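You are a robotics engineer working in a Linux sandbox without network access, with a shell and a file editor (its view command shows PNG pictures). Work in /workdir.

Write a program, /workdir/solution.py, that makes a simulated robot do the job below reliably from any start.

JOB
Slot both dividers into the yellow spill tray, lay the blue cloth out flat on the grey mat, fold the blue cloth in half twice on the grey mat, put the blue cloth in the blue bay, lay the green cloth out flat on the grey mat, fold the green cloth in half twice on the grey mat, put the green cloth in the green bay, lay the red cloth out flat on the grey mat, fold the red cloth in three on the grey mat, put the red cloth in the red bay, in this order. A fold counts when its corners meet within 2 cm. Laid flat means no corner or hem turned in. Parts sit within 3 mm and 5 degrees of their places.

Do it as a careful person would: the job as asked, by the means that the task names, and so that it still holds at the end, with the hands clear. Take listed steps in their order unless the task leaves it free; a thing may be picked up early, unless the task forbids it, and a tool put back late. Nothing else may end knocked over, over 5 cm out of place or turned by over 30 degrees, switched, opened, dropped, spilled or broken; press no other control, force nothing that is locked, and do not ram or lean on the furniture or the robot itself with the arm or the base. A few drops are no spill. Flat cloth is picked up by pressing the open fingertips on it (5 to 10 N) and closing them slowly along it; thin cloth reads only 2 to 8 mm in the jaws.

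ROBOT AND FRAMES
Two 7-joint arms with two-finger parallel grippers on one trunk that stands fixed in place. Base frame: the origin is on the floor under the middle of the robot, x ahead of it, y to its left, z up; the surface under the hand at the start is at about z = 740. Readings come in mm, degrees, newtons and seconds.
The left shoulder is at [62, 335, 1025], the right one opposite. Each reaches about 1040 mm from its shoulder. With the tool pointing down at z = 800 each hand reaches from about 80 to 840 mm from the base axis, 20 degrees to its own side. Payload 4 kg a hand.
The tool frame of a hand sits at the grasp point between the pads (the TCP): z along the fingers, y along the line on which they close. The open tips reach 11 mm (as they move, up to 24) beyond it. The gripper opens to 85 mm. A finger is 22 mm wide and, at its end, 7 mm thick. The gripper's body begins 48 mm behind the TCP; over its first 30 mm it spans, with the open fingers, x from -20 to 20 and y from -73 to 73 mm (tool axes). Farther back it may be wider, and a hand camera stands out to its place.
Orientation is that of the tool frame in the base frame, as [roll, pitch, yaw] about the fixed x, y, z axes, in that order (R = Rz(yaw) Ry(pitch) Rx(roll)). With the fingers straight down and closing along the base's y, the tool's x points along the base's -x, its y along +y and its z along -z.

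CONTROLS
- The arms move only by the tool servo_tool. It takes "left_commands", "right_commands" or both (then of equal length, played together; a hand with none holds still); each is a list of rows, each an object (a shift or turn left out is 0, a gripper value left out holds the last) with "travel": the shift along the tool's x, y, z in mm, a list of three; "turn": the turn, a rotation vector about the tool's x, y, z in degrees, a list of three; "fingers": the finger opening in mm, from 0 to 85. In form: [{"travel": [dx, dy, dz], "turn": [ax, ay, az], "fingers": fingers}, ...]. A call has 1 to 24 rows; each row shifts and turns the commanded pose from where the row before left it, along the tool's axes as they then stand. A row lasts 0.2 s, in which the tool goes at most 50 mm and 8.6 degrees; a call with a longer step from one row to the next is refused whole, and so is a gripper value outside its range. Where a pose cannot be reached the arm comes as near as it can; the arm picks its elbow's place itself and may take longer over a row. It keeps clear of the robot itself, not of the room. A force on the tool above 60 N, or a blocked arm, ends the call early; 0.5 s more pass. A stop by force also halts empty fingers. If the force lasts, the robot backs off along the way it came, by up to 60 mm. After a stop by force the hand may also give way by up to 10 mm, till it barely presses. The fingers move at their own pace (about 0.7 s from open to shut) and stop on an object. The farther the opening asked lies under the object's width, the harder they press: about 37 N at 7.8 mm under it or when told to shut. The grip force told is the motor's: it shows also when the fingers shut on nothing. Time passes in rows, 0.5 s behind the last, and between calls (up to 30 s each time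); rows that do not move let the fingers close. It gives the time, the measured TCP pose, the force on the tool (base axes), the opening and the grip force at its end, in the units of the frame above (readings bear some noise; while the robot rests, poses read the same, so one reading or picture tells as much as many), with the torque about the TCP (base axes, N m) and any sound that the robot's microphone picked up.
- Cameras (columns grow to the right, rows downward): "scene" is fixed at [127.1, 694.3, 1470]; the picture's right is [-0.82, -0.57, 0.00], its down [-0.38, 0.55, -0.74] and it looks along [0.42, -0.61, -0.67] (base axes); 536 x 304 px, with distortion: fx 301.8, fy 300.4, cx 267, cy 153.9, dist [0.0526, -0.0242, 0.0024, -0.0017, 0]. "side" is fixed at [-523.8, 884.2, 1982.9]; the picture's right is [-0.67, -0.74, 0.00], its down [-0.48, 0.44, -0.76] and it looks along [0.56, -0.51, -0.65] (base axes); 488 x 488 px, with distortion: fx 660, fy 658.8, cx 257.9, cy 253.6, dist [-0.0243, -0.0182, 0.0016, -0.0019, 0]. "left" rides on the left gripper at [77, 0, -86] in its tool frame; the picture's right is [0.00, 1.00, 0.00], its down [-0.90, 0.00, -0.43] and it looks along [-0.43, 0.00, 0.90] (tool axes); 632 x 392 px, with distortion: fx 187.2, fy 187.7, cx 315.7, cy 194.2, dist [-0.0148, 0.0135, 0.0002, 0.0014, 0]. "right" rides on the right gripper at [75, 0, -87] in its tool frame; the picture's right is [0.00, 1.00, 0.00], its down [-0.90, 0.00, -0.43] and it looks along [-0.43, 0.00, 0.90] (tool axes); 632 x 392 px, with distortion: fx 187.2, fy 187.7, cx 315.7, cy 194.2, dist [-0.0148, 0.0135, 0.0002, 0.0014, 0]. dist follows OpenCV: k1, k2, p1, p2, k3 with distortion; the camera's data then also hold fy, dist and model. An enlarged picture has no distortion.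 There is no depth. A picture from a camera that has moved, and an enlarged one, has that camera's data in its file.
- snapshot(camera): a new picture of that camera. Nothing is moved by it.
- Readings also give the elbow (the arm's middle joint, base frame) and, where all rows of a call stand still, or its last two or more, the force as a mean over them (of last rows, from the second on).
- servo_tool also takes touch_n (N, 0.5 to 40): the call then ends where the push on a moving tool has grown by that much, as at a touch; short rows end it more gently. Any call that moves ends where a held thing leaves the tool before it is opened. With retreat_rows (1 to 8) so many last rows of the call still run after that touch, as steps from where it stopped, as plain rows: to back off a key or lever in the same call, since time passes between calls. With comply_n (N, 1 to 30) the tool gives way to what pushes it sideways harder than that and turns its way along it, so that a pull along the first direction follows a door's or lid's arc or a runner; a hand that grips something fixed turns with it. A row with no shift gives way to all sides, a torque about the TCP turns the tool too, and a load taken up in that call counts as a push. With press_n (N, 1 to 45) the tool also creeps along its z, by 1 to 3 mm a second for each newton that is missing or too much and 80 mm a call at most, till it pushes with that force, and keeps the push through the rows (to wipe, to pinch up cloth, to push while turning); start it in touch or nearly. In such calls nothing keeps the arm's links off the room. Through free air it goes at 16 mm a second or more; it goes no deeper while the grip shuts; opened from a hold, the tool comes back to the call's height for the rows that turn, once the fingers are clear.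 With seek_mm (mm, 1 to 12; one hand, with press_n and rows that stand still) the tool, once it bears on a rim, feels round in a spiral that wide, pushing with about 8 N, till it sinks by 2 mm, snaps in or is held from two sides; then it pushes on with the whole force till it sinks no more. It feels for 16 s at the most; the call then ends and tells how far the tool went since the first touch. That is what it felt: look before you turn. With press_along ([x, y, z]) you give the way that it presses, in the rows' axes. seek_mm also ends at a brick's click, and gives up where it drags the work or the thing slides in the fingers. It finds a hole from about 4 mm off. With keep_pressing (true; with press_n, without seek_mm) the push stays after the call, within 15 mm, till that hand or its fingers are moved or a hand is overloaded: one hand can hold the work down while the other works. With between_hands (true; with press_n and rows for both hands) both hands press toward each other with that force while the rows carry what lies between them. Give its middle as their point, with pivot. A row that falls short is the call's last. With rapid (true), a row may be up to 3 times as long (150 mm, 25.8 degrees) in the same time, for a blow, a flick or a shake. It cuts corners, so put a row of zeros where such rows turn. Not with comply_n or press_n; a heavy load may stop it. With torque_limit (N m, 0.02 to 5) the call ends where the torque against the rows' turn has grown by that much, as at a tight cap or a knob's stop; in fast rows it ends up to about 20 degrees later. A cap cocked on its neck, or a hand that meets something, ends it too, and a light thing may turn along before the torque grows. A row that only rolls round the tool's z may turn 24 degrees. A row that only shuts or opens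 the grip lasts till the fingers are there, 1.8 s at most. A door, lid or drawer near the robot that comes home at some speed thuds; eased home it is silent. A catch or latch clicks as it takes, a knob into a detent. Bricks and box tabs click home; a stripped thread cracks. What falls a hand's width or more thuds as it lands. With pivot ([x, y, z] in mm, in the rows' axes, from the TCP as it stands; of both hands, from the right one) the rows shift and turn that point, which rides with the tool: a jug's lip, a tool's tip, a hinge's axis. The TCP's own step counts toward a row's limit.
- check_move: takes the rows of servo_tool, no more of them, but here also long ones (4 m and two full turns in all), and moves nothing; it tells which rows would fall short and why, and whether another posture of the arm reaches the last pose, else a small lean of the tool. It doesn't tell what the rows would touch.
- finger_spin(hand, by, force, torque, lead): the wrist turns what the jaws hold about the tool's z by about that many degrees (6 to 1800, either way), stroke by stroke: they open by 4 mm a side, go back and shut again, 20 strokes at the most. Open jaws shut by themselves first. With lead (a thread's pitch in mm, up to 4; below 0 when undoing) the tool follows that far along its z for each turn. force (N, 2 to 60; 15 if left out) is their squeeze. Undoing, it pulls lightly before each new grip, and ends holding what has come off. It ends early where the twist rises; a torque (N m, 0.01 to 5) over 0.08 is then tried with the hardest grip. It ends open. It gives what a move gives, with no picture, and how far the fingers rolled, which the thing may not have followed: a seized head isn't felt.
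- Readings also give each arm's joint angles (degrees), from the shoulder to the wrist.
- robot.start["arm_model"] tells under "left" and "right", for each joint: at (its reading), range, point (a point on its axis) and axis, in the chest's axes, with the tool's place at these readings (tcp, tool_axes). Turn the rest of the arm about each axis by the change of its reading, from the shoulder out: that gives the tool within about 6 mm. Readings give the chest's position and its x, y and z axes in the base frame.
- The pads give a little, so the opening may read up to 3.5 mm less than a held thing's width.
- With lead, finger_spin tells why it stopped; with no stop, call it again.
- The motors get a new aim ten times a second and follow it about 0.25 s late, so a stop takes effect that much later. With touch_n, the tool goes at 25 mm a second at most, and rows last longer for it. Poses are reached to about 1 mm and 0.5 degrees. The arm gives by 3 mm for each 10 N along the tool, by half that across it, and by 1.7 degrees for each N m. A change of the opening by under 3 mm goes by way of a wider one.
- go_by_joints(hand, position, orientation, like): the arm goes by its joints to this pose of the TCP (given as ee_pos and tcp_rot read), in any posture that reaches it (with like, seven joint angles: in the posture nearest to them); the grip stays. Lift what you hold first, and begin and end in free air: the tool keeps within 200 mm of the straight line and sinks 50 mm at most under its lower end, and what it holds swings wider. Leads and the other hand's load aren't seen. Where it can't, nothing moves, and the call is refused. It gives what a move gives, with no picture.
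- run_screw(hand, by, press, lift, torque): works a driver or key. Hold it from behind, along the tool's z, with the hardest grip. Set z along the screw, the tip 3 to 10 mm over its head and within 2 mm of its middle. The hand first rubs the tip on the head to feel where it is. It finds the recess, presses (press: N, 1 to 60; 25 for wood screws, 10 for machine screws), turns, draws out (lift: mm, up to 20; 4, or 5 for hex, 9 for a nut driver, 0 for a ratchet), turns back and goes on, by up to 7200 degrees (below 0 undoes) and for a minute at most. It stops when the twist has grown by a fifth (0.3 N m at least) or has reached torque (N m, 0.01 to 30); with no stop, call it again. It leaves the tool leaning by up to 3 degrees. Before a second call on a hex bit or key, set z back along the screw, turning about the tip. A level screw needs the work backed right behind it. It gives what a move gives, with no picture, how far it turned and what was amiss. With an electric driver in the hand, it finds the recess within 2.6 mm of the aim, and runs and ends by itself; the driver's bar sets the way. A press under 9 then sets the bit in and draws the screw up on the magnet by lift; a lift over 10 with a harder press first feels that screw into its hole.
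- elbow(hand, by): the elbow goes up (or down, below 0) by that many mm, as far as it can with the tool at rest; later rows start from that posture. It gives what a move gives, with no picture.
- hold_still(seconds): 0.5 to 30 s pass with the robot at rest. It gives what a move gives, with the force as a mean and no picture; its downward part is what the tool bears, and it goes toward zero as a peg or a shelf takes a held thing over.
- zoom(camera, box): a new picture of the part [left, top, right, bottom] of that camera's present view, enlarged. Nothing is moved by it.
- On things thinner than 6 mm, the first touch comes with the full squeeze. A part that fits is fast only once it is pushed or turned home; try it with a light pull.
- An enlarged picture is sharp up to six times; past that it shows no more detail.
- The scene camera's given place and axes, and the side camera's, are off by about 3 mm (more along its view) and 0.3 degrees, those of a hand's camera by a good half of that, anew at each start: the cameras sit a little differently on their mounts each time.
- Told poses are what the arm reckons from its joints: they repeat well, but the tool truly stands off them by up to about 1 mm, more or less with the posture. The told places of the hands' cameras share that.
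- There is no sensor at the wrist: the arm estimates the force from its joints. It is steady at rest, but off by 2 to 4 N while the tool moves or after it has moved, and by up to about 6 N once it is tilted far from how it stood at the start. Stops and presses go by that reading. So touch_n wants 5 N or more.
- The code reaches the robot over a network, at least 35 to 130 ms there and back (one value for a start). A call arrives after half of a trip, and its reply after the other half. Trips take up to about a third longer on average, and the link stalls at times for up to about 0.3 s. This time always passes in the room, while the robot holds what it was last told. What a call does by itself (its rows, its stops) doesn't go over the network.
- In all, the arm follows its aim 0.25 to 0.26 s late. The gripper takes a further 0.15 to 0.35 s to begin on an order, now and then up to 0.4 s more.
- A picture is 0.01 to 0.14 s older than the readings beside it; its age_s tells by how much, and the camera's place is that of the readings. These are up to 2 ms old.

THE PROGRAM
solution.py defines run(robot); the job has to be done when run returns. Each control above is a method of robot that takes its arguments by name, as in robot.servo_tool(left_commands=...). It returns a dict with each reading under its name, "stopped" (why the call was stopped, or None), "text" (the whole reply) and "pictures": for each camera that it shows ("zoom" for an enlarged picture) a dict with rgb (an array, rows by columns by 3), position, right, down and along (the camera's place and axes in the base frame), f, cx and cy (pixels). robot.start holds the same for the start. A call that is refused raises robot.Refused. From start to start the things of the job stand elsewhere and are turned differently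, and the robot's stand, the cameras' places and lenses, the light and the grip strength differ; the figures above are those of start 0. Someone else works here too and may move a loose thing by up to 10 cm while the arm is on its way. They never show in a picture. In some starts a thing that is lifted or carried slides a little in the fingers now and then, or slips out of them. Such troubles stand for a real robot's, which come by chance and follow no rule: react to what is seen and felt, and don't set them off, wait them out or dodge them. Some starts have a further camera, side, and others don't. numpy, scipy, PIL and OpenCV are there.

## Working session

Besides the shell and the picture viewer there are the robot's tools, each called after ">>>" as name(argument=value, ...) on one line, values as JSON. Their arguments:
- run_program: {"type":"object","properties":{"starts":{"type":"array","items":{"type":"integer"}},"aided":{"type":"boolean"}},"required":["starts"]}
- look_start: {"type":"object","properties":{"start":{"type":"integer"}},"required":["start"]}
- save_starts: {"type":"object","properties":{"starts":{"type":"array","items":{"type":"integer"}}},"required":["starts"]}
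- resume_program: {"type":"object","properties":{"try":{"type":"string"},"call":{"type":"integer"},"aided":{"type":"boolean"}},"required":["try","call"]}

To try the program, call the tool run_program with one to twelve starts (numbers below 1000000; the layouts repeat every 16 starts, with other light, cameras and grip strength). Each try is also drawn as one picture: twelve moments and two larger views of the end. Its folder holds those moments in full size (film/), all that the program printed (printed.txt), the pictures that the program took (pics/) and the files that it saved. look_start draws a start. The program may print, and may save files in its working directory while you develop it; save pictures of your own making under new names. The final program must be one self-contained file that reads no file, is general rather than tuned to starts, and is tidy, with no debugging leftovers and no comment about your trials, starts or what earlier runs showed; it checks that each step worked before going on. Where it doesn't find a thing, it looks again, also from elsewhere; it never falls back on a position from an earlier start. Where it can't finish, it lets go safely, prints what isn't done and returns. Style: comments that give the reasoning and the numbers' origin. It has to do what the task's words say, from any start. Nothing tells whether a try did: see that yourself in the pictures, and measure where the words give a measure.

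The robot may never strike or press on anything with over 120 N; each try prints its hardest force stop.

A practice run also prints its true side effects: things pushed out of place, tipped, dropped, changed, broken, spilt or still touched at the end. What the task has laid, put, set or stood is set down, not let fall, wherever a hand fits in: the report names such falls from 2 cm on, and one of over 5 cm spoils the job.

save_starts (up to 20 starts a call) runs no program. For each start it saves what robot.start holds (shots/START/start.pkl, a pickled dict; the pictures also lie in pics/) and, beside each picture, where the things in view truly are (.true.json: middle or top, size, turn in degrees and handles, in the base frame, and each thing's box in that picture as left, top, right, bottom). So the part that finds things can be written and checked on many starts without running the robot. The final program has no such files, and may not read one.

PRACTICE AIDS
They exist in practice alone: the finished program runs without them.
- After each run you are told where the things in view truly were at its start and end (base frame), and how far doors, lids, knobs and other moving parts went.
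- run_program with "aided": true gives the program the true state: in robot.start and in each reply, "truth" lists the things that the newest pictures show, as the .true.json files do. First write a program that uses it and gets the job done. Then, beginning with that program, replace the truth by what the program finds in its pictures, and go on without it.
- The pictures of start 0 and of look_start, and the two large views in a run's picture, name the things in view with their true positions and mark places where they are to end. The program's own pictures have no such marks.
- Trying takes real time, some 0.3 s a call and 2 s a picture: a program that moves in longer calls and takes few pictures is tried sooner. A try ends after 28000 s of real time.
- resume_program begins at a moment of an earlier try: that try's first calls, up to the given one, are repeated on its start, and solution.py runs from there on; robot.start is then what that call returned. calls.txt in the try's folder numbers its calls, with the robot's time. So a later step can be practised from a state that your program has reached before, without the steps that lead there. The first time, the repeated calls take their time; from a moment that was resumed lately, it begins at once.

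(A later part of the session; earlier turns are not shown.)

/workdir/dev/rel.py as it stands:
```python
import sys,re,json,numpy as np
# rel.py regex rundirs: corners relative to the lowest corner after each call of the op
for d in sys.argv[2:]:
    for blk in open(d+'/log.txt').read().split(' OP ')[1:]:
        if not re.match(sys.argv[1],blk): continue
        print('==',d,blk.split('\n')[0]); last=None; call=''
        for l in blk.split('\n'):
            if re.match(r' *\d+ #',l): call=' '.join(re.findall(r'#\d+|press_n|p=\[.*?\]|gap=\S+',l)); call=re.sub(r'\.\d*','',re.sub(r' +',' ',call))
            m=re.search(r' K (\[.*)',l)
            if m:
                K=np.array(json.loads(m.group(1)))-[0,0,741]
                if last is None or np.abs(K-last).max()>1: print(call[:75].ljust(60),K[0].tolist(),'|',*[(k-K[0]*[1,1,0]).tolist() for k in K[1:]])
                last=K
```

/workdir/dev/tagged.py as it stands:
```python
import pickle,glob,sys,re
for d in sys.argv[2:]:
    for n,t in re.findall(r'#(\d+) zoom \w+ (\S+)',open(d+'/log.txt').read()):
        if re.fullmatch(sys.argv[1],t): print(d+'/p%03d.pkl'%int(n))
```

>>> run_program(starts=[0,1,2,3,4,5,8,9,10,12,13,15], aided=true)

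```text
start 0: the program ran to its end; ended at 137 s after 61 calls; force stops 0; side effects: none; picture: runs/045_start0/film.png
truly, at the start (base frame, mm): long divider middle [787.0, -132.0, 760.0], turned -90.0 degrees; short divider middle [673.0, -217.0, 765.0], turned -84.0 degrees; blue cloth middle [387.0, 435.0, 757.0], its own corners [[378.0, 500.0, 741.0], [314.0, 404.0, 743.0], [398.0, 325.0, 743.0], [471.0, 517.0, 741.0]], 36% lying open; grey mat top [425.0, 60.0, 741.0], turned -90.0 degrees; blue bay top [369.0, -222.0, 744.0], turned -90.0 degrees; green cloth middle [704.0, 400.0, 755.0], its own corners [[713.0, 438.0, 741.0], [775.0, 392.0, 741.0], [700.0, 462.0, 773.0], [620.0, 463.0, 741.0]], 26% lying open; green bay top [540.0, -222.0, 744.0], turned -90.0 degrees; red cloth middle [686.0, 115.0, 758.0], its own corners [[669.0, 129.0, 741.0], [765.0, 20.0, 742.0], [666.0, 57.0, 781.0], [664.0, 231.0, 742.0]], 27% lying open; red bay top [455.0, -374.0, 744.0], turned -90.0 degrees; spill tray middle [455.0, -290.0, 757.0], turned -90.0 degrees; divider stand middle [694.0, -214.0, 748.0], turned -84.0 degrees
truly, at the end (base frame, mm): long divider middle [787.0, -132.0, 760.0], turned -90.0 degrees; short divider middle [673.0, -217.0, 765.0], turned -84.0 degrees; blue cloth middle [367.0, -219.0, 749.0], its own corners [[426.0, -154.0, 746.0], [423.0, -152.0, 748.0], [425.0, -164.0, 758.0], [427.0, -158.0, 745.0]], 26% lying open; grey mat top [425.0, 60.0, 741.0], turned -90.0 degrees; blue bay top [369.0, -222.0, 744.0], turned -90.0 degrees; green cloth middle [704.0, 400.0, 755.0], its own corners [[713.0, 438.0, 741.0], [775.0, 392.0, 741.0], [700.0, 462.0, 773.0], [620.0, 463.0, 741.0]], 26% lying open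; green bay top [540.0, -222.0, 744.0], turned -90.0 degrees; red cloth middle [686.0, 115.0, 758.0], its own corners [[669.0, 129.0, 741.0], [765.0, 20.0, 742.0], [666.0, 57.0, 781.0], [664.0, 231.0, 742.0]], 27% lying open; red bay top [455.0, -374.0, 744.0], turned -90.0 degrees; spill tray middle [455.0, -290.0, 757.0], turned -90.0 degrees

start 1: the program ran to its end; ended at 148 s after 63 calls; force stops 0; side effects: none; picture: runs/045_start1/film.png
truly, at the start (base frame, mm): long divider middle [771.0, -281.0, 765.0], turned -108.0 degrees; short divider middle [729.0, -267.0, 765.0], turned -108.0 degrees; blue cloth middle [445.0, 393.0, 754.0], its own corners [[407.0, 454.0, 741.0], [381.0, 362.0, 741.0], [520.0, 265.0, 746.0], [518.0, 496.0, 741.0]], 48% lying open; grey mat top [475.0, 10.0, 741.0], turned -90.0 degrees; blue bay top [419.0, -272.0, 744.0], turned -90.0 degrees; green cloth middle [697.0, 333.0, 754.0], its own corners [[696.0, 364.0, 741.0], [770.0, 334.0, 741.0], [719.0, 409.0, 769.0], [597.0, 367.0, 741.0]], 27% lying open; green bay top [590.0, -272.0, 744.0], turned -90.0 degrees; red cloth middle [757.0, 106.0, 757.0], its own corners [[735.0, 132.0, 741.0], [772.0, -6.0, 742.0], [715.0, 162.0, 759.0], [721.0, 220.0, 741.0]], 23% lying open; red bay top [505.0, -424.0, 744.0], turned -90.0 degrees; spill tray middle [505.0, -340.0, 757.0], turned -90.0 degrees; divider stand middle [750.0, -274.0, 748.0], turned -108.0 degrees
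truly, at the end (base frame, mm): long divider middle [771.0, -281.0, 765.0], turned -108.0 degrees; short divider middle [729.0, -267.0, 765.0], turned -108.0 degrees; blue cloth middle [416.0, -287.0, 751.0], its own corners [[485.0, -241.0, 746.0], [464.0, -218.0, 746.0], [462.0, -217.0, 754.0], [482.0, -232.0, 745.0]], 25% lying open; grey mat top [475.0, 10.0, 741.0], turned -90.0 degrees; blue bay top [419.0, -272.0, 744.0], turned -90.0 degrees; green cloth middle [697.0, 333.0, 754.0], its own corners [[696.0, 364.0, 741.0], [770.0, 334.0, 741.0], [719.0, 409.0, 769.0], [597.0, 367.0, 741.0]], 27% lying open; green bay top [590.0, -272.0, 744.0], turned -90.0 degrees; red cloth middle [757.0, 106.0, 757.0], its own corners [[735.0, 132.0, 741.0], [772.0, -6.0, 742.0], [715.0, 162.0, 759.0], [721.0, 220.0, 741.0]], 23% lying open; red bay top [505.0, -424.0, 744.0], turned -90.0 degrees; spill tray middle [505.0, -340.0, 757.0], turned -90.0 degrees

start 2: the program ran to its end; ended at 173 s after 69 calls; force stops 0; side effects: none; picture: runs/045_start2/film.png
truly, at the start (base frame, mm): long divider middle [758.0, -299.0, 765.0], turned -95.0 degrees; short divider middle [714.0, -295.0, 765.0], turned -95.0 degrees; blue cloth middle [423.0, 335.0, 757.0], its own corners [[426.0, 369.0, 742.0], [373.0, 296.0, 741.0], [430.0, 255.0, 741.0], [505.0, 408.0, 742.0]], 26% lying open; grey mat top [475.0, -40.0, 741.0], turned -90.0 degrees; blue bay top [419.0, -322.0, 744.0], turned -90.0 degrees; green cloth middle [791.0, 272.0, 755.0], its own corners [[807.0, 308.0, 741.0], [870.0, 258.0, 741.0], [794.0, 340.0, 770.0], [675.0, 303.0, 741.0]], 26% lying open; green bay top [590.0, -322.0, 744.0], turned -90.0 degrees; red cloth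 middle [712.0, 9.0, 757.0], its own corners [[698.0, 31.0, 741.0], [723.0, -98.0, 742.0], [687.0, 24.0, 774.0], [672.0, 127.0, 741.0]], 25% lying open; red bay top [505.0, -474.0, 744.0], turned -90.0 degrees; spill tray middle [505.0, -390.0, 757.0], turned -90.0 degrees; divider stand middle [736.0, -297.0, 748.0], turned -95.0 degrees
truly, at the end (base frame, mm): long divider middle [758.0, -299.0, 765.0], turned -95.0 degrees; short divider middle [714.0, -295.0, 765.0], turned -95.0 degrees; blue cloth middle [411.0, -38.0, 745.0], its own corners [[445.0, -176.0, 744.0], [480.0, -150.0, 742.0], [466.0, 96.0, 753.0], [471.0, 81.0, 743.0]], 51% lying open; grey mat top [475.0, -40.0, 741.0], turned -90.0 degrees; blue bay top [419.0, -322.0, 744.0], turned -90.0 degrees; green cloth middle [791.0, 272.0, 755.0], its own corners [[807.0, 308.0, 741.0], [870.0, 258.0, 741.0], [794.0, 340.0, 770.0], [675.0, 303.0, 741.0]], 26% lying open; green bay top [590.0, -322.0, 744.0], turned -90.0 degrees; red cloth middle [712.0, 9.0, 757.0], its own corners [[698.0, 31.0, 741.0], [723.0, -98.0, 742.0], [687.0, 24.0, 774.0], [672.0, 127.0, 741.0]], 25% lying open; red bay top [505.0, -474.0, 744.0], turned -90.0 degrees; spill tray middle [505.0, -390.0, 757.0], turned -90.0 degrees; divider stand middle [736.0, -297.0, 748.0], turned -95.0 degrees

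start 3: the program ran to its end; ended at 136 s after 61 calls; force stops 0; side effects: none; picture: runs/045_start3/film.png
truly, at the start (base frame, mm): long divider middle [781.0, -309.0, 765.0], turned -108.0 degrees; short divider middle [739.0, -296.0, 765.0], turned -108.0 degrees; blue cloth middle [442.0, 313.0, 757.0], its own corners [[404.0, 375.0, 741.0], [380.0, 275.0, 741.0], [542.0, 212.0, 741.0], [488.0, 426.0, 741.0]], 43% lying open; grey mat top [475.0, 10.0, 741.0], turned -90.0 degrees; blue bay top [419.0, -272.0, 744.0], turned -90.0 degrees; green cloth middle [723.0, 342.0, 758.0], its own corners [[736.0, 378.0, 741.0], [780.0, 289.0, 760.0], [753.0, 373.0, 789.0], [622.0, 386.0, 741.0]], 25% lying open; green bay top [590.0, -272.0, 744.0], turned -90.0 degrees; red cloth middle [721.0, 88.0, 759.0], its own corners [[682.0, 117.0, 741.0], [738.0, -8.0, 742.0], [687.0, 78.0, 785.0], [667.0, 195.0, 741.0]], 24% lying open; red bay top [505.0, -424.0, 744.0], turned -90.0 degrees; spill tray middle [505.0, -340.0, 757.0], turned -90.0 degrees; divider stand middle [760.0, -302.0, 748.0], turned -108.0 degrees
truly, at the end (base frame, mm): long divider middle [781.0, -309.0, 765.0], turned -108.0 degrees; short divider middle [739.0, -296.0, 765.0], turned -108.0 degrees; blue cloth middle [418.0, -283.0, 751.0], its own corners [[479.0, -226.0, 746.0], [466.0, -220.0, 748.0], [465.0, -216.0, 756.0], [476.0, -213.0, 746.0]], 25% lying open; grey mat top [475.0, 10.0, 741.0], turned -90.0 degrees; blue bay top [419.0, -272.0, 744.0], turned -90.0 degrees; green cloth middle [723.0, 342.0, 758.0], its own corners [[736.0, 378.0, 741.0], [780.0, 289.0, 760.0], [753.0, 373.0, 789.0], [622.0, 386.0, 741.0]], 25% lying open; green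 bay top [590.0, -272.0, 744.0], turned -90.0 degrees; red cloth middle [721.0, 88.0, 759.0], its own corners [[682.0, 117.0, 741.0], [738.0, -8.0, 742.0], [687.0, 78.0, 785.0], [667.0, 195.0, 741.0]], 24% lying open; red bay top [505.0, -424.0, 744.0], turned -90.0 degrees; spill tray middle [505.0, -340.0, 757.0], turned -90.0 degrees

start 4: the program ran to its end; ended at 176 s after 77 calls; force stops 0; side effects: none; picture: runs/045_start4/film.png
truly, at the start (base frame, mm): long divider middle [751.0, -164.0, 760.0], turned -78.0 degrees; short divider middle [623.0, -165.0, 765.0], turned -87.0 degrees; blue cloth middle [387.0, 436.0, 759.0], its own corners [[368.0, 489.0, 741.0], [326.0, 406.0, 741.0], [416.0, 316.0, 742.0], [457.0, 512.0, 741.0]], 38% lying open; grey mat top [375.0, 110.0, 741.0], turned -90.0 degrees; blue bay top [319.0, -172.0, 744.0], turned -90.0 degrees; green cloth middle [664.0, 370.0, 756.0], its own corners [[679.0, 399.0, 741.0], [723.0, 331.0, 751.0], [671.0, 432.0, 776.0], [573.0, 435.0, 741.0]], 25% lying open; green bay top [490.0, -172.0, 744.0], turned -90.0 degrees; red cloth middle [610.0, 176.0, 758.0], its own corners [[587.0, 196.0, 741.0], [643.0, 82.0, 742.0], [571.0, 225.0, 768.0], [570.0, 296.0, 741.0]], 23% lying open; red bay top [405.0, -324.0, 744.0], turned -90.0 degrees; spill tray middle [405.0, -240.0, 757.0], turned -90.0 degrees; divider stand middle [644.0, -164.0, 748.0], turned -87.0 degrees
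truly, at the end (base frame, mm): long divider middle [751.0, -164.0, 760.0], turned -78.0 degrees; short divider middle [623.0, -165.0, 765.0], turned -87.0 degrees; blue cloth middle [317.0, -189.0, 755.0], its own corners [[393.0, -139.0, 771.0], [292.0, -184.0, 756.0], [387.0, -171.0, 747.0], [376.0, -138.0, 750.0]], 23% lying open; grey mat top [375.0, 110.0, 741.0], turned -90.0 degrees; blue bay top [317.0, -218.0, 744.0], turned -93.0 degrees; green cloth middle [664.0, 370.0, 756.0], its own corners [[679.0, 399.0, 741.0], [723.0, 331.0, 751.0], [671.0, 432.0, 776.0], [573.0, 435.0, 741.0]], 25% lying open; green bay top [488.0, -228.0, 744.0], turned -93.0 degrees; red cloth middle [610.0, 176.0, 758.0], its own corners [[587.0, 196.0, 741.0], [643.0, 82.0, 742.0], [571.0, 225.0, 768.0], [570.0, 296.0, 741.0]], 23% lying open; red bay top [394.0, -375.0, 744.0], turned -93.0 degrees; spill tray middle [398.0, -291.0, 757.0], turned -93.0 degrees

start 5: the program ran to its end; ended at 143 s after 63 calls; force stops 0; side effects: none; picture: runs/045_start5/film.png
truly, at the start (base frame, mm): long divider middle [889.0, -279.0, 760.0], turned -86.0 degrees; short divider middle [727.0, -247.0, 765.0], turned -96.0 degrees; blue cloth middle [448.0, 350.0, 755.0], its own corners [[412.0, 415.0, 741.0], [390.0, 321.0, 747.0], [525.0, 230.0, 744.0], [513.0, 457.0, 741.0]], 46% lying open; grey mat top [475.0, 10.0, 741.0], turned -90.0 degrees; blue bay top [419.0, -272.0, 744.0], turned -90.0 degrees; green cloth middle [686.0, 363.0, 754.0], its own corners [[691.0, 402.0, 741.0], [774.0, 373.0, 755.0], [682.0, 422.0, 763.0], [573.0, 361.0, 741.0]], 29% lying open; green bay top [590.0, -272.0, 744.0], turned -90.0 degrees; red cloth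 middle [800.0, 99.0, 760.0], its own corners [[771.0, 132.0, 741.0], [794.0, -2.0, 742.0], [762.0, 104.0, 780.0], [789.0, 221.0, 741.0]], 26% lying open; red bay top [505.0, -424.0, 744.0], turned -90.0 degrees; spill tray middle [505.0, -340.0, 757.0], turned -90.0 degrees
truly, at the end (base frame, mm): long divider middle [889.0, -279.0, 760.0], turned -86.0 degrees; short divider middle [727.0, -247.0, 765.0], turned -96.0 degrees; blue cloth middle [420.0, -281.0, 751.0], its own corners [[489.0, -244.0, 746.0], [474.0, -211.0, 746.0], [474.0, -210.0, 753.0], [485.0, -232.0, 745.0]], 26% lying open; grey mat top [475.0, 10.0, 741.0], turned -90.0 degrees; blue bay top [419.0, -272.0, 744.0], turned -90.0 degrees; green cloth middle [686.0, 363.0, 754.0], its own corners [[691.0, 402.0, 741.0], [774.0, 373.0, 755.0], [682.0, 422.0, 763.0], [573.0, 361.0, 741.0]], 29% lying open; green bay top [590.0, -272.0, 744.0], turned -90.0 degrees; red cloth middle [800.0, 99.0, 760.0], its own corners [[771.0, 132.0, 741.0], [794.0, -2.0, 742.0], [762.0, 104.0, 780.0], [789.0, 221.0, 741.0]], 26% lying open; red bay top [505.0, -424.0, 744.0], turned -90.0 degrees; spill tray middle [505.0, -340.0, 757.0], turned -90.0 degrees

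start 8: the program ran to its end; ended at 199 s after 90 calls; force stops 0; side effects: none; picture: runs/045_start8/film.png
truly, at the start (base frame, mm): long divider middle [867.0, -302.0, 760.0], turned 117.0 degrees; short divider middle [728.0, -270.0, 765.0], turned -90.0 degrees; blue cloth middle [464.0, 319.0, 754.0], its own corners [[418.0, 371.0, 741.0], [403.0, 271.0, 741.0], [574.0, 222.0, 743.0], [501.0, 440.0, 741.0]], 46% lying open; grey mat top [475.0, 10.0, 741.0], turned -90.0 degrees; blue bay top [419.0, -272.0, 744.0], turned -90.0 degrees; green cloth middle [715.0, 356.0, 756.0], its own corners [[714.0, 389.0, 741.0], [785.0, 344.0, 742.0], [725.0, 414.0, 762.0], [626.0, 407.0, 741.0]], 24% lying open; green bay top [590.0, -272.0, 744.0], turned -90.0 degrees; red cloth middle [723.0, 132.0, 756.0], its own corners [[710.0, 146.0, 741.0], [756.0, 5.0, 742.0], [667.0, 162.0, 746.0], [709.0, 250.0, 746.0]], 25% lying open; red bay top [505.0, -424.0, 744.0], turned -90.0 degrees; spill tray middle [505.0, -340.0, 757.0], turned -90.0 degrees; divider stand middle [750.0, -270.0, 748.0], turned -90.0 degrees
truly, at the end (base frame, mm): long divider middle [867.0, -302.0, 760.0], turned 117.0 degrees; short divider middle [728.0, -270.0, 765.0], turned -90.0 degrees; blue cloth middle [419.0, -276.0, 751.0], its own corners [[484.0, -226.0, 752.0], [472.0, -221.0, 750.0], [471.0, -223.0, 775.0], [482.0, -217.0, 745.0]], 24% lying open; grey mat top [475.0, 10.0, 741.0], turned -90.0 degrees; blue bay top [420.0, -272.0, 744.0], turned -90.0 degrees; green cloth middle [715.0, 356.0, 756.0], its own corners [[714.0, 389.0, 741.0], [785.0, 344.0, 742.0], [725.0, 414.0, 762.0], [626.0, 407.0, 741.0]], 24% lying open; green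 bay top [591.0, -272.0, 744.0], turned -90.0 degrees; red cloth middle [723.0, 132.0, 756.0], its own corners [[710.0, 146.0, 741.0], [756.0, 5.0, 742.0], [667.0, 162.0, 746.0], [709.0, 250.0, 746.0]], 25% lying open; red bay top [505.0, -424.0, 744.0], turned -90.0 degrees; spill tray middle [505.0, -340.0, 757.0], turned -90.0 degrees

start 9: the program ran to its end; ended at 149 s after 62 calls; force stops 0; side effects: none; picture: runs/045_start9/film.png
truly, at the start (base frame, mm): long divider middle [811.0, -153.0, 760.0], turned -128.0 degrees; short divider middle [691.0, -164.0, 765.0], turned -94.0 degrees; blue cloth middle [404.0, 391.0, 756.0], its own corners [[366.0, 468.0, 741.0], [356.0, 356.0, 741.0], [481.0, 275.0, 745.0], [495.0, 463.0, 741.0]], 41% lying open; grey mat top [425.0, 110.0, 741.0], turned -90.0 degrees; blue bay top [369.0, -172.0, 744.0], turned -90.0 degrees; green cloth middle [737.0, 438.0, 753.0], its own corners [[755.0, 484.0, 741.0], [806.0, 422.0, 742.0], [733.0, 502.0, 758.0], [650.0, 500.0, 741.0]], 25% lying open; green bay top [540.0, -172.0, 744.0], turned -90.0 degrees; red cloth middle [704.0, 178.0, 758.0], its own corners [[666.0, 199.0, 741.0], [727.0, 85.0, 742.0], [679.0, 218.0, 764.0], [662.0, 293.0, 741.0]], 24% lying open; red bay top [455.0, -324.0, 744.0], turned -90.0 degrees; spill tray middle [455.0, -240.0, 757.0], turned -90.0 degrees; divider stand middle [713.0, -166.0, 748.0], turned -94.0 degrees
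truly, at the end (base frame, mm): long divider middle [811.0, -153.0, 760.0], turned -128.0 degrees; short divider middle [691.0, -164.0, 765.0], turned -94.0 degrees; blue cloth middle [377.0, -172.0, 749.0], its own corners [[444.0, -119.0, 747.0], [426.0, -122.0, 761.0], [452.0, -134.0, 746.0], [441.0, -112.0, 745.0]], 27% lying open; grey mat top [425.0, 110.0, 741.0], turned -90.0 degrees; blue bay top [369.0, -172.0, 744.0], turned -90.0 degrees; green cloth middle [737.0, 438.0, 753.0], its own corners [[755.0, 484.0, 741.0], [806.0, 422.0, 742.0], [733.0, 502.0, 758.0], [650.0, 500.0, 741.0]], 25% lying open; green bay top [540.0, -172.0, 744.0], turned -90.0 degrees; red cloth middle [704.0, 178.0, 758.0], its own corners [[666.0, 199.0, 741.0], [727.0, 85.0, 742.0], [679.0, 218.0, 764.0], [662.0, 293.0, 741.0]], 24% lying open; red bay top [455.0, -324.0, 744.0], turned -90.0 degrees; spill tray middle [455.0, -240.0, 757.0], turned -90.0 degrees

start 10: the program ran to its end; ended at 168 s after 74 calls; force stops 0; side effects: none; picture: runs/045_start10/film.png
truly, at the start (base frame, mm): long divider middle [810.0, -235.0, 760.0], turned 65.0 degrees; short divider middle [683.0, -199.0, 765.0], turned -108.0 degrees; blue cloth middle [423.0, 327.0, 755.0], its own corners [[380.0, 354.0, 741.0], [396.0, 276.0, 741.0], [541.0, 249.0, 748.0], [447.0, 450.0, 741.0]], 44% lying open; grey mat top [425.0, 10.0, 741.0], turned -90.0 degrees; blue bay top [369.0, -272.0, 744.0], turned -90.0 degrees; green cloth middle [690.0, 276.0, 753.0], its own corners [[700.0, 311.0, 741.0], [766.0, 276.0, 741.0], [673.0, 338.0, 767.0], [601.0, 334.0, 741.0]], 27% lying open; green bay top [540.0, -272.0, 744.0], turned -90.0 degrees; red cloth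 middle [713.0, 50.0, 757.0], its own corners [[702.0, 63.0, 741.0], [756.0, -73.0, 742.0], [654.0, 48.0, 761.0], [694.0, 153.0, 741.0]], 25% lying open; red bay top [455.0, -424.0, 744.0], turned -90.0 degrees; spill tray middle [455.0, -340.0, 757.0], turned -90.0 degrees; divider stand middle [704.0, -206.0, 748.0], turned -108.0 degrees
truly, at the end (base frame, mm): long divider middle [810.0, -235.0, 760.0], turned 65.0 degrees; short divider middle [683.0, -199.0, 765.0], turned -108.0 degrees; blue cloth middle [369.0, -279.0, 751.0], its own corners [[429.0, -215.0, 751.0], [432.0, -219.0, 750.0], [430.0, -205.0, 745.0], [319.0, -308.0, 777.0]], 24% lying open; grey mat top [425.0, 10.0, 741.0], turned -90.0 degrees; blue bay top [370.0, -275.0, 744.0], turned -90.0 degrees; green cloth middle [690.0, 276.0, 753.0], its own corners [[700.0, 311.0, 741.0], [766.0, 276.0, 741.0], [673.0, 338.0, 767.0], [601.0, 334.0, 741.0]], 27% lying open; green bay top [541.0, -274.0, 744.0], turned -90.0 degrees; red cloth middle [713.0, 50.0, 757.0], its own corners [[702.0, 63.0, 741.0], [756.0, -73.0, 742.0], [654.0, 48.0, 761.0], [694.0, 153.0, 741.0]], 25% lying open; red bay top [456.0, -426.0, 744.0], turned -90.0 degrees; spill tray middle [456.0, -342.0, 757.0], turned -90.0 degrees

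start 12: the program ran to its end; ended at 129 s after 61 calls; force stops 0; side effects: none; picture: runs/045_start12/film.png
truly, at the start (base frame, mm): long divider middle [850.0, -276.0, 760.0], turned 89.0 degrees; short divider middle [720.0, -224.0, 765.0], turned -84.0 degrees; blue cloth middle [427.0, 361.0, 754.0], its own corners [[369.0, 402.0, 741.0], [381.0, 307.0, 741.0], [545.0, 273.0, 746.0], [447.0, 487.0, 741.0]], 46% lying open; grey mat top [475.0, 10.0, 741.0], turned -90.0 degrees; blue bay top [419.0, -272.0, 744.0], turned -90.0 degrees; green cloth middle [689.0, 266.0, 755.0], its own corners [[691.0, 299.0, 741.0], [761.0, 256.0, 754.0], [671.0, 328.0, 766.0], [583.0, 290.0, 741.0]], 25% lying open; green bay top [590.0, -272.0, 744.0], turned -90.0 degrees; red cloth middle [754.0, 62.0, 756.0], its own corners [[737.0, 59.0, 741.0], [793.0, -70.0, 742.0], [706.0, 86.0, 760.0], [722.0, 173.0, 741.0]], 27% lying open; red bay top [505.0, -424.0, 744.0], turned -90.0 degrees; spill tray middle [505.0, -340.0, 757.0], turned -90.0 degrees; divider stand middle [742.0, -221.0, 748.0], turned -84.0 degrees
truly, at the end (base frame, mm): long divider middle [850.0, -276.0, 760.0], turned 89.0 degrees; short divider middle [720.0, -224.0, 765.0], turned -84.0 degrees; blue cloth middle [422.0, -278.0, 749.0], its own corners [[479.0, -220.0, 746.0], [471.0, -214.0, 754.0], [481.0, -212.0, 753.0], [479.0, -225.0, 745.0]], 27% lying open; grey mat top [475.0, 10.0, 741.0], turned -90.0 degrees; blue bay top [419.0, -272.0, 744.0], turned -90.0 degrees; green cloth middle [689.0, 266.0, 755.0], its own corners [[691.0, 299.0, 741.0], [761.0, 256.0, 754.0], [671.0, 328.0, 766.0], [583.0, 290.0, 741.0]], 25% lying open; green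 bay top [590.0, -272.0, 744.0], turned -90.0 degrees; red cloth middle [754.0, 62.0, 756.0], its own corners [[737.0, 59.0, 741.0], [793.0, -70.0, 742.0], [706.0, 86.0, 760.0], [722.0, 173.0, 741.0]], 27% lying open; red bay top [505.0, -424.0, 744.0], turned -90.0 degrees; spill tray middle [505.0, -340.0, 757.0], turned -90.0 degrees

start 13: the program ran to its end; ended at 119 s after 49 calls; force stops 0; side effects: none; picture: runs/045_start13/film.png
truly, at the start (base frame, mm): long divider middle [894.0, -230.0, 760.0], turned 89.0 degrees; short divider middle [686.0, -235.0, 765.0], turned -113.0 degrees; blue cloth middle [393.0, 311.0, 756.0], its own corners [[359.0, 351.0, 743.0], [333.0, 284.0, 741.0], [480.0, 248.0, 744.0], [460.0, 418.0, 741.0]], 31% lying open; grey mat top [425.0, 10.0, 741.0], turned -90.0 degrees; blue bay top [369.0, -272.0, 744.0], turned -90.0 degrees; green cloth middle [736.0, 292.0, 756.0], its own corners [[735.0, 324.0, 741.0], [806.0, 317.0, 743.0], [755.0, 356.0, 768.0], [624.0, 296.0, 741.0]], 25% lying open; green bay top [540.0, -272.0, 744.0], turned -90.0 degrees; red cloth middle [708.0, 29.0, 758.0], its own corners [[696.0, 62.0, 741.0], [712.0, -80.0, 742.0], [679.0, 67.0, 753.0], [659.0, 135.0, 741.0]], 24% lying open; red bay top [455.0, -424.0, 744.0], turned -90.0 degrees; spill tray middle [455.0, -340.0, 757.0], turned -90.0 degrees; divider stand middle [706.0, -244.0, 748.0], turned -113.0 degrees
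truly, at the end (base frame, mm): long divider middle [894.0, -230.0, 760.0], turned 89.0 degrees; short divider middle [686.0, -235.0, 765.0], turned -113.0 degrees; blue cloth middle [431.0, -44.0, 751.0], its own corners [[438.0, -172.0, 741.0], [443.0, -159.0, 748.0], [524.0, 66.0, 746.0], [368.0, -22.0, 742.0]], 42% lying open; grey mat top [425.0, 10.0, 741.0], turned -90.0 degrees; blue bay top [367.0, -291.0, 744.0], turned -88.0 degrees; green cloth middle [736.0, 292.0, 756.0], its own corners [[735.0, 324.0, 741.0], [806.0, 317.0, 743.0], [755.0, 356.0, 768.0], [624.0, 296.0, 741.0]], 25% lying open; green bay top [538.0, -286.0, 744.0], turned -88.0 degrees; red cloth middle [708.0, 29.0, 758.0], its own corners [[696.0, 62.0, 741.0], [712.0, -80.0, 742.0], [679.0, 67.0, 753.0], [659.0, 135.0, 741.0]], 24% lying open; red bay top [457.0, -441.0, 744.0], turned -88.0 degrees; spill tray middle [454.0, -357.0, 757.0], turned -88.0 degrees; divider stand middle [706.0, -244.0, 748.0], turned -113.0 degrees

start 15: the program ran to its end; ended at 121 s after 51 calls; force stops 0; side effects: none; picture: runs/045_start15/film.png
truly, at the start (base frame, mm): long divider middle [782.0, -210.0, 765.0], turned -78.0 degrees; short divider middle [739.0, -218.0, 765.0], turned -78.0 degrees; blue cloth middle [352.0, 307.0, 758.0], its own corners [[317.0, 374.0, 741.0], [299.0, 289.0, 741.0], [446.0, 217.0, 742.0], [410.0, 407.0, 741.0]], 37% lying open; grey mat top [425.0, 10.0, 741.0], turned -90.0 degrees; blue bay top [369.0, -272.0, 744.0], turned -90.0 degrees; green cloth middle [707.0, 350.0, 755.0], its own corners [[721.0, 376.0, 741.0], [775.0, 330.0, 743.0], [720.0, 408.0, 756.0], [635.0, 428.0, 741.0]], 26% lying open; green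 bay top [540.0, -272.0, 744.0], turned -90.0 degrees; red cloth middle [691.0, 112.0, 756.0], its own corners [[663.0, 142.0, 741.0], [697.0, 7.0, 742.0], [662.0, 181.0, 761.0], [631.0, 215.0, 744.0]], 23% lying open; red bay top [455.0, -424.0, 744.0], turned -90.0 degrees; spill tray middle [455.0, -340.0, 757.0], turned -90.0 degrees; divider stand middle [761.0, -214.0, 748.0], turned -78.0 degrees
truly, at the end (base frame, mm): long divider middle [782.0, -210.0, 765.0], turned -78.0 degrees; short divider middle [739.0, -218.0, 765.0], turned -78.0 degrees; blue cloth middle [438.0, 3.0, 743.0], its own corners [[317.0, 138.0, 742.0], [575.0, 121.0, 742.0], [552.0, -129.0, 753.0], [303.0, -115.0, 752.0]], 97% lying open; grey mat top [425.0, 10.0, 741.0], turned -90.0 degrees; blue bay top [365.0, -320.0, 744.0], turned -90.0 degrees; green cloth middle [707.0, 350.0, 755.0], its own corners [[721.0, 376.0, 741.0], [775.0, 330.0, 743.0], [720.0, 408.0, 756.0], [635.0, 428.0, 741.0]], 26% lying open; green bay top [536.0, -319.0, 744.0], turned -90.0 degrees; red cloth middle [691.0, 112.0, 756.0], its own corners [[663.0, 142.0, 741.0], [697.0, 7.0, 742.0], [662.0, 181.0, 761.0], [631.0, 215.0, 744.0]], 23% lying open; red bay top [451.0, -472.0, 744.0], turned -90.0 degrees; spill tray middle [451.0, -388.0, 757.0], turned -90.0 degrees; divider stand middle [761.0, -214.0, 748.0], turned -78.0 degrees
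```

```bash
cd /workdir; python3 dev/ops.py runs/045_* | grep -v NOPLAN | cut -c1-170; python3 dev/rel.py foldC runs/045_start{0,1,3,5} | cut -c1-150; RAW=1 python3 dev/show.py 5 400 $(python3 dev/tagged.py 'turned|behind|swept|ironed|side' runs/045_start{0,1,3,5,8,9})
```

```text
== 045_start0 ['137.0']  begin blue  > 0.36;
   lay232 R8L2 2.3,2.3@2,3:22,20 s211 r2.0,1.6 > 1.0 z 1 7 9 15 | 257 254 255 257 m 2 0 1 1;
   foldA R0L0 4.4,4.0 > 0.5 z 4 11 1 1 d 1 5 253 253 | e 261 131;
   foldC R24L3 4.4,3.6 > 0.26 z 3 5 13 1 d 5 3d 13 | e 129 130 !right hand out of reach, approached as f;
   stow R9 9.6 > 0.26 z 5 7 17 4 d 12 3d 16 | e 130 125;
== 045_start1 ['147.6']  begin blue  > 0.48;
   lay232 R8L8 2.6,2.6@2,3:19,17 s221 r1.6,1.6 > 0.98 z 1 2 9 9 | 253 247 261 262 m 2 3 3 1 !left hand out of reach, approached as fa;
   foldA R0L0 4.5,2.6 > 0.5 z 3 6 3 1 d 3 8 256 256 | e 261 132;
   foldC R24L3 6.4,6.7 > 0.28 z 3 2 12 1 d 26 3d 26 | e 137 140;
   stow R9 6.4 > 0.25 z 5 5 13 4 d 33 3d 34 | e 137 142;
== 045_start10 ['168.2']  begin blue  > 0.44;
   lay232 R16L16 2.9,2.3@2,3:19,21 s223 r2.1,1.6 > 0.93 z 1 1 1 9 | 243 235 256 259 m 10 1 4 1;
   lay226W R2L8 2.3,2.3@0,3:18,17 r1.6,1.6 > 0.99 z 8 1 14 10 | 254 256 251 254 m 2 0 2 4 !left hand out of reach, approached as fa;
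   foldA R0L0 3.9,2.9 > 0.49 z 19 9 1 1 d 6 6 251 252 | e 261 128;
   foldC R24L3 7.5,2.1 > 0.26 z 8 7 1 13 d 3 6 8 149 | e 126 135;
   stow R9 7.3 > 0.24 z 10 9 4 36 d 5 10 14 144 | e 125 134;
== 045_start12 ['129.0']  begin blue  > 0.46;
   lay232 R16L8 2.0,2.3@2,3:18,18 s227 r0.0,1.7 > 0.96 z 1 1 7 14 | 255 250 255 252 m 1 2 3 2;
   foldA R0L0 3.5,8.4 > 0.51 z 5 3 8 1 d 9 15 247 256 | e 268 130;
   foldC R3L16 6.4,2.9 > 0.26 z 3 10 9 1 d 19 3d 21 | e 133 131;
   stow R9 5.5 > 0.27 z 5 13 12 4 d 14 3d 16 | e 132 126;
== 045_start13 ['119.4']  begin blue  > 0.31;
   lay232 R8L32 2.1,2.9@2,3:18,22 s140 r1.6,0.0 > 0.81 !left hand out of reach, approached as fa !left hand out of reach, approached as fa;
   lay327 R0L0 miss@2,0:26,93 > 0.81 !left hand out of reach, approached as fa !left hand out of reach, approached as fa;
   lay232 R8L8 2.3,2.3@1,0:18,21 s225 r2.1,1.6 > 0.99 z 12 10 5 1 | 254 249 255 252 m 3 1 1 7 !left hand out of reach, approached as fa;
   foldA R0L0 7.3,7.3 > 0.42 z 0 7 5 1 d 14 156 166 179 | e 252 130;
== 045_start15 ['121.2']  begin blue  > 0.37;
   lay232 R8L16 2.0,2.0@2,3:22,19 s219 r1.6,1.6 > 0.97 z 1 1 5 11 | 247 253 253 252 m 2 0 1 3 !left hand out of reach, approached as fa;
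   lay222W R2L2 2.4,2.4@2,1:24,17 r1.6,1.6 > 0.97 z 2 11 8 5 | 249 250 256 253 m 2 2 2 3;
   lay225W R2L2 3.2,2.4@2,3:23,18 r1.6,1.6 > 0.97 z 1 1 12 11 | 254 252 254 246 m 1 3 2 1 !right upper arm leant on something, up t !right upper arm leant on something, u
== 045_start2 ['172.6']  begin blue  > 0.26;
   lay232 R2L24 2.4,2.0@2,3:19,19 s214 r1.5,1.5 > 0.93 z 2 7 11 15 | 257 237 248 263 m 4 1 0 1;
   lay227W L8R2 2.4,2.4@2,1:11,15 r1.5,2.0 > 0.99 z 2 1 10 3 | 258 249 258 256 m 2 3 6 1 !right hand out of reach, approached as f;
   foldA R0L0 4.1,2.4 > 0.53 z 2 1 12 2 d 18 33 237 254 | e 276 145;
   foldC R3L16 miss > 0.52 z 3 1 12 2 d 16 40 236 252 | e 272 144;
   foldC R3L16 miss > 0.51 z 3 1 12 2 d 16 43 232 248 | e 272 146;
   foldC R3L16 miss > 0.51 z 3 1 12 2 d 16 44 231 246 | e 272 145;
== 045_start3 ['135.9']  begin blue  > 0.43;
   lay232 R8L8 2.1,2.5@2,3:18,23 s222 r1.5,1.5 > 0.99 z 1 2 11 6 | 252 247 257 260 m 1 6 5 2;
   foldA R0L0 2.9,2.1 > 0.5 z 3 13 8 1 d 1 3 255 255 | e 260 132;
   foldC R24L3 3.6,2.9 > 0.27 z 3 4 10 1 d 15 3d 15 | e 131 135;
   stow R9 4.0 > 0.25 z 5 7 15 5 d 17 3d 20 | e 132 135;
== 045_start4 ['175.6']  begin blue  > 0.38;
   lay232 R8L2 2.9,2.3@2,3:22,18 s223 r2.3,1.6 > 0.98 z 4 3 2 12 | 249 257 260 258 m 101 3 1 4 !right hand out of reach, approached as f !right hand out of reach, approac
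   lay230W R8L2 2.3,2.1@1,0:15,18 r1.6,0.0 > 0.99 z 1 11 12 1 | 253 253 259 253 m 3 4 3 5 !right upper arm leant on something, up t !right upper arm leant on something, u
   foldA R0L0 2.3,3.6 > 0.49 z 7 16 14 14 d 16 26 236 241 | e 268 141;
   foldC R9L3 3.1,2.9 > 0.27 z 1 15 5 2 d 118 3d 119 | e 140 138 !right hand out of reach, approached as f;
   stow R3 6.5 > 0.23 z 30 15 6 9 d 111 3d 112 | e 128 141;
== 045_start5 ['143.3']  begin blue  > 0.46;
   lay232 R8L8 2.4,2.4@2,3:20,19 s219 r1.5,1.5 > 0.99 z 1 1 8 9 | 259 254 254 257 m 1 1 3 1 !left hand out of reach, approached as fa;
   foldA R0L0 2.4,2.4 > 0.5 z 3 3 2 1 d 2 4 254 256 | e 261 132;
   foldC R24L3 3.6,8.8 > 0.28 z 3 2 8 1 d 30 3d 30 | e 140 139;
   stow R9 6.4 > 0.26 z 5 5 12 4 d 37 3d 38 | e 137 138;
== 045_start8 ['199.3']  begin blue  > 0.46;
   lay232 R16L8 2.0,2.4@2,3:18,19 s225 r0.0,2.0 > 0.9 | 264 258 203 252 m 1 8 2 0;
   lay221W R2L2 2.4,2.4@0,3:16,15 r1.2,2.0 > 0.97 z 5 1 9 1 | 261 247 255 255 m 2 8 12 4 !left hand out of reach, approached as fa;
   lay224W R2L2 2.4,2.0@1,2:15,22 r1.6,0.8 > 0.96 z 5 10 11 13 | 257 253 252 260 m 7 1 1 3;
   foldA R0L0 3.6,2.4 > 0.5 z 14 13 3 1 d 2 6 251 252 | e 262 131;
   foldC R24L3 9.6,3.2 > 0.26 z 7 1 18 1 d 12 3d 20 | e 129 132;
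   stow R9 4.0 > 0.24 z 11 9 34 4 d 13 3d 33 | e 130 137;
== 045_start9 ['148.5']  begin blue  > 0.41;
   lay232 R8L2 2.1,2.4@2,3:18,19 s222 r2.1,1.8 > 0.96 z 1 3 2 13 | 258 254 253 256 m 1 3 5 1;
   foldA R0L0 8.8,3.8 > 0.51 z 3 8 6 1 d 4 11 254 255 | e 263 132;
   foldC R16L3 3.1,3.1 > 0.26 z 3 14 2 1 d 24 3d 27 | e 136 133;
   stow R3 8.4 > 0.27 z 6 20 5 4 d 29 3d 32 | e 134 136;
== runs/045_start0 foldC
#29 p=[485 -34 846] gap=40 p=[353 -59 844] gap=40            [473, 189, 4] | [-3, -253, 11] [-3, -258, 1] [-1, 0, 1]
#31 p=[461 -60 766] gap=40 p=[354 -58 769 ] gap=40           [473, 189, 4] | [-3, -253, 9] [-3, -258, 1] [-1, 0, 1]
#32 press_n p=[462 -60 765] gap=40 p=[355 -58 767] gap=40    [473, 189, 4] | [-3, -252, 12] [-3, -258, 1] [-1, 0, 1]
#33 press_n p=[462 -42 767] gap=3 p=[355 -40 769] gap=4      [468, 184, 5] | [1, -227, 26] [-2, -227, 1] [0, 3, 1]
#34 p=[462 175 771] gap=3 p=[355 173 772 ] gap=4             [468, 185, 4] | [1, -10, 29] [-1, -27, 14] [0, 2, 1]
#36 p=[462 175 771] gap=15 p=[355 172 771] gap=15            [468, 185, 4] | [1, -6, 25] [-2, -25, 24] [0, 2, 1]
#37 p=[462 195 791] gap=15 p=[348 184 782] gap=16            [468, 185, 3] | [1, 2, 5] [-2, -11, 21] [0, 2, 1]
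#40 p=[462 170 774] gap=24 p=[355 170 777] gap=24            [468, 185, 3] | [1, 2, 5] [0, -3, 14] [0, 2, 1]
== runs/045_start1 foldC
#31 p=[478 -90 845] gap=40 p=[ 347 -106 845] gap=40          [475, 130, 3] | [-19, -255, 6] [-11, -256, 3] [-2, 2, 1]
#34 press_n p=[ 455 -115 764] gap=40 p=[ 348 -106 767] gap=40 [475, 130, 3] | [-19, -252, 13] [-11, -256, 4] [-2, 2, 1]
#35 press_n p=[456 -99 767] gap=6 p=[349 -89 769] gap=6      [476, 129, 3] | [-18, -228, 26] [-13, -232, 16] [-3, 3, 1]
#36 p=[459 125 767] gap=2 p=[352 124 774 ] gap=3             [476, 130, 5] | [-14, -5, 27] [-9, -11, 22] [-3, 2, 1]
#38 p=[459 124 767] gap=16 p=[352 124 773] gap=16            [477, 131, 2] | [-14, -1, 24] [-9, -17, 25] [-4, 1, 1]
#39 p=[459 144 847 ] gap=16 p=[341 143 852] gap=16           [476, 133, 3] | [-16, 17, 1] [-15, 9, 19] [-3, -1, 1]
#42 p=[461 117 773] gap=25 p=[352 121 777] gap=25            [476, 133, 3] | [-17, 19, 2] [-14, 14, 9] [-3, -1, 1]
#44 press_n p=[461 117 769] gap=25 p=[354 122 771 ] gap=25   [476, 133, 3] | [-17, 19, 2] [-14, 14, 4] [-3, -1, 1]
#45 press_n p=[461 113 769] gap=15 p=[354 118 771] gap=14    [476, 133, 3] | [-17, 18, 3] [-14, 10, 10] [-3, -1, 1]
#46 p=[461 114 825] gap=17 p=[355 117 830] gap=16            [476, 133, 3] | [-17, 20, 2] [-15, 14, 12] [-3, -1, 1]
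== runs/045_start3 foldC
#29 p=[468 -96 846 ] gap=40 p=[ 341 -109 846] gap=39         [473, 132, 3] | [-20, -254, 13] [-22, -256, 8] [-1, 0, 1]
#33 press_n p=[ 445 -101 767] gap=2 p=[344 -92 768] gap=3    [476, 127, 3] | [-24, -228, 27] [-24, -228, 10] [-4, 5, 1]
#34 p=[455 117 770] gap=2 p=[353 121 773] gap=3              [476, 127, 4] | [-15, -10, 28] [-17, -21, 18] [-4, 5, 1]
#36 p=[455 117 771] gap=15 p=[353 121 773] gap=16            [476, 128, 4] | [-17, -4, 27] [-17, -17, 29] [-4, 4, 1]
#37 p=[456 136 850] gap=16 p=[342 140 850] gap=16            [475, 130, 3] | [-14, 6, 5] [-17, -4, 19] [-3, 2, 1]
#40 p=[453 112 774] gap=24 p=[351 118 776] gap=25            [475, 130, 3] | [-12, 9, 4] [-11, 6, 6] [-3, 2, 1]
#42 press_n p=[454 111 770] gap=24 p=[354 119 771] gap=25    [475, 130, 2] | [-13, 9, 2] [-10, 6, 4] [-3, 2, 1]
#43 press_n p=[454 107 770] gap=15 p=[355 115 771] gap=13    [475, 128, 2] | [-13, 9, 3] [-10, 2, 5] [-3, 4, 1]
#44 p=[454 107 829] gap=16 p=[354 115 829] gap=17            [475, 130, 3] | [-12, 9, 4] [-11, 4, 10] [-3, 2, 1]
== runs/045_start5 foldC
#31 p=[484 -85 844] gap=40 p=[ 352 -107 845] gap=40          [471, 139, 3] | [0, -256, 3] [-1, -260, 2] [-1, -2, 1]
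#34 press_n p=[ 461 -109 764] gap=40 p=[ 353 -107 767] gap=40 [471, 139, 3] | [0, -256, 7] [-1, -260, 2] [-1, -2, 1]
#35 press_n p=[461 -93 767] gap=8 p=[353 -88 769] gap=3      [471, 133, 3] | [-1, -230, 15] [-2, -229, 3] [-1, 3, 1]
#36 p=[458 128 770] gap=8 p=[348 122 774 ] gap=3             [471, 133, 3] | [-3, -16, 23] [-3, -23, 15] [-1, 3, 1]
#38 p=[458 127 770] gap=15 p=[349 122 773] gap=16            [471, 134, 3] | [-9, -1, 32] [-8, -13, 32] [-1, 2, 1]
#39 p=[458 148 849] gap=15 p=[336 139 851] gap=16            [470, 136, 3] | [-14, 19, 8] [-14, 9, 18] [0, 0, 1]
#42 p=[459 123 775] gap=24 p=[351 120 777] gap=25            [470, 136, 3] | [-14, 21, 1] [-19, 32, 5] [0, 0, 1]
#44 press_n p=[459 123 770] gap=24 p=[354 121 771] gap=25    [470, 136, 3] | [-13, 21, 1] [-19, 34, 5] [0, 0, 1]
#45 press_n p=[460 119 770] gap=14 p=[355 118 772] gap=16    [470, 135, 3] | [-13, 20, 1] [-20, 32, 7] [0, 1, 1]
#46 p=[459 119 826] gap=16 p=[354 117 829] gap=17            [470, 136, 3] | [-15, 21, 2] [-16, 25, 8] [0, 0, 1]
```

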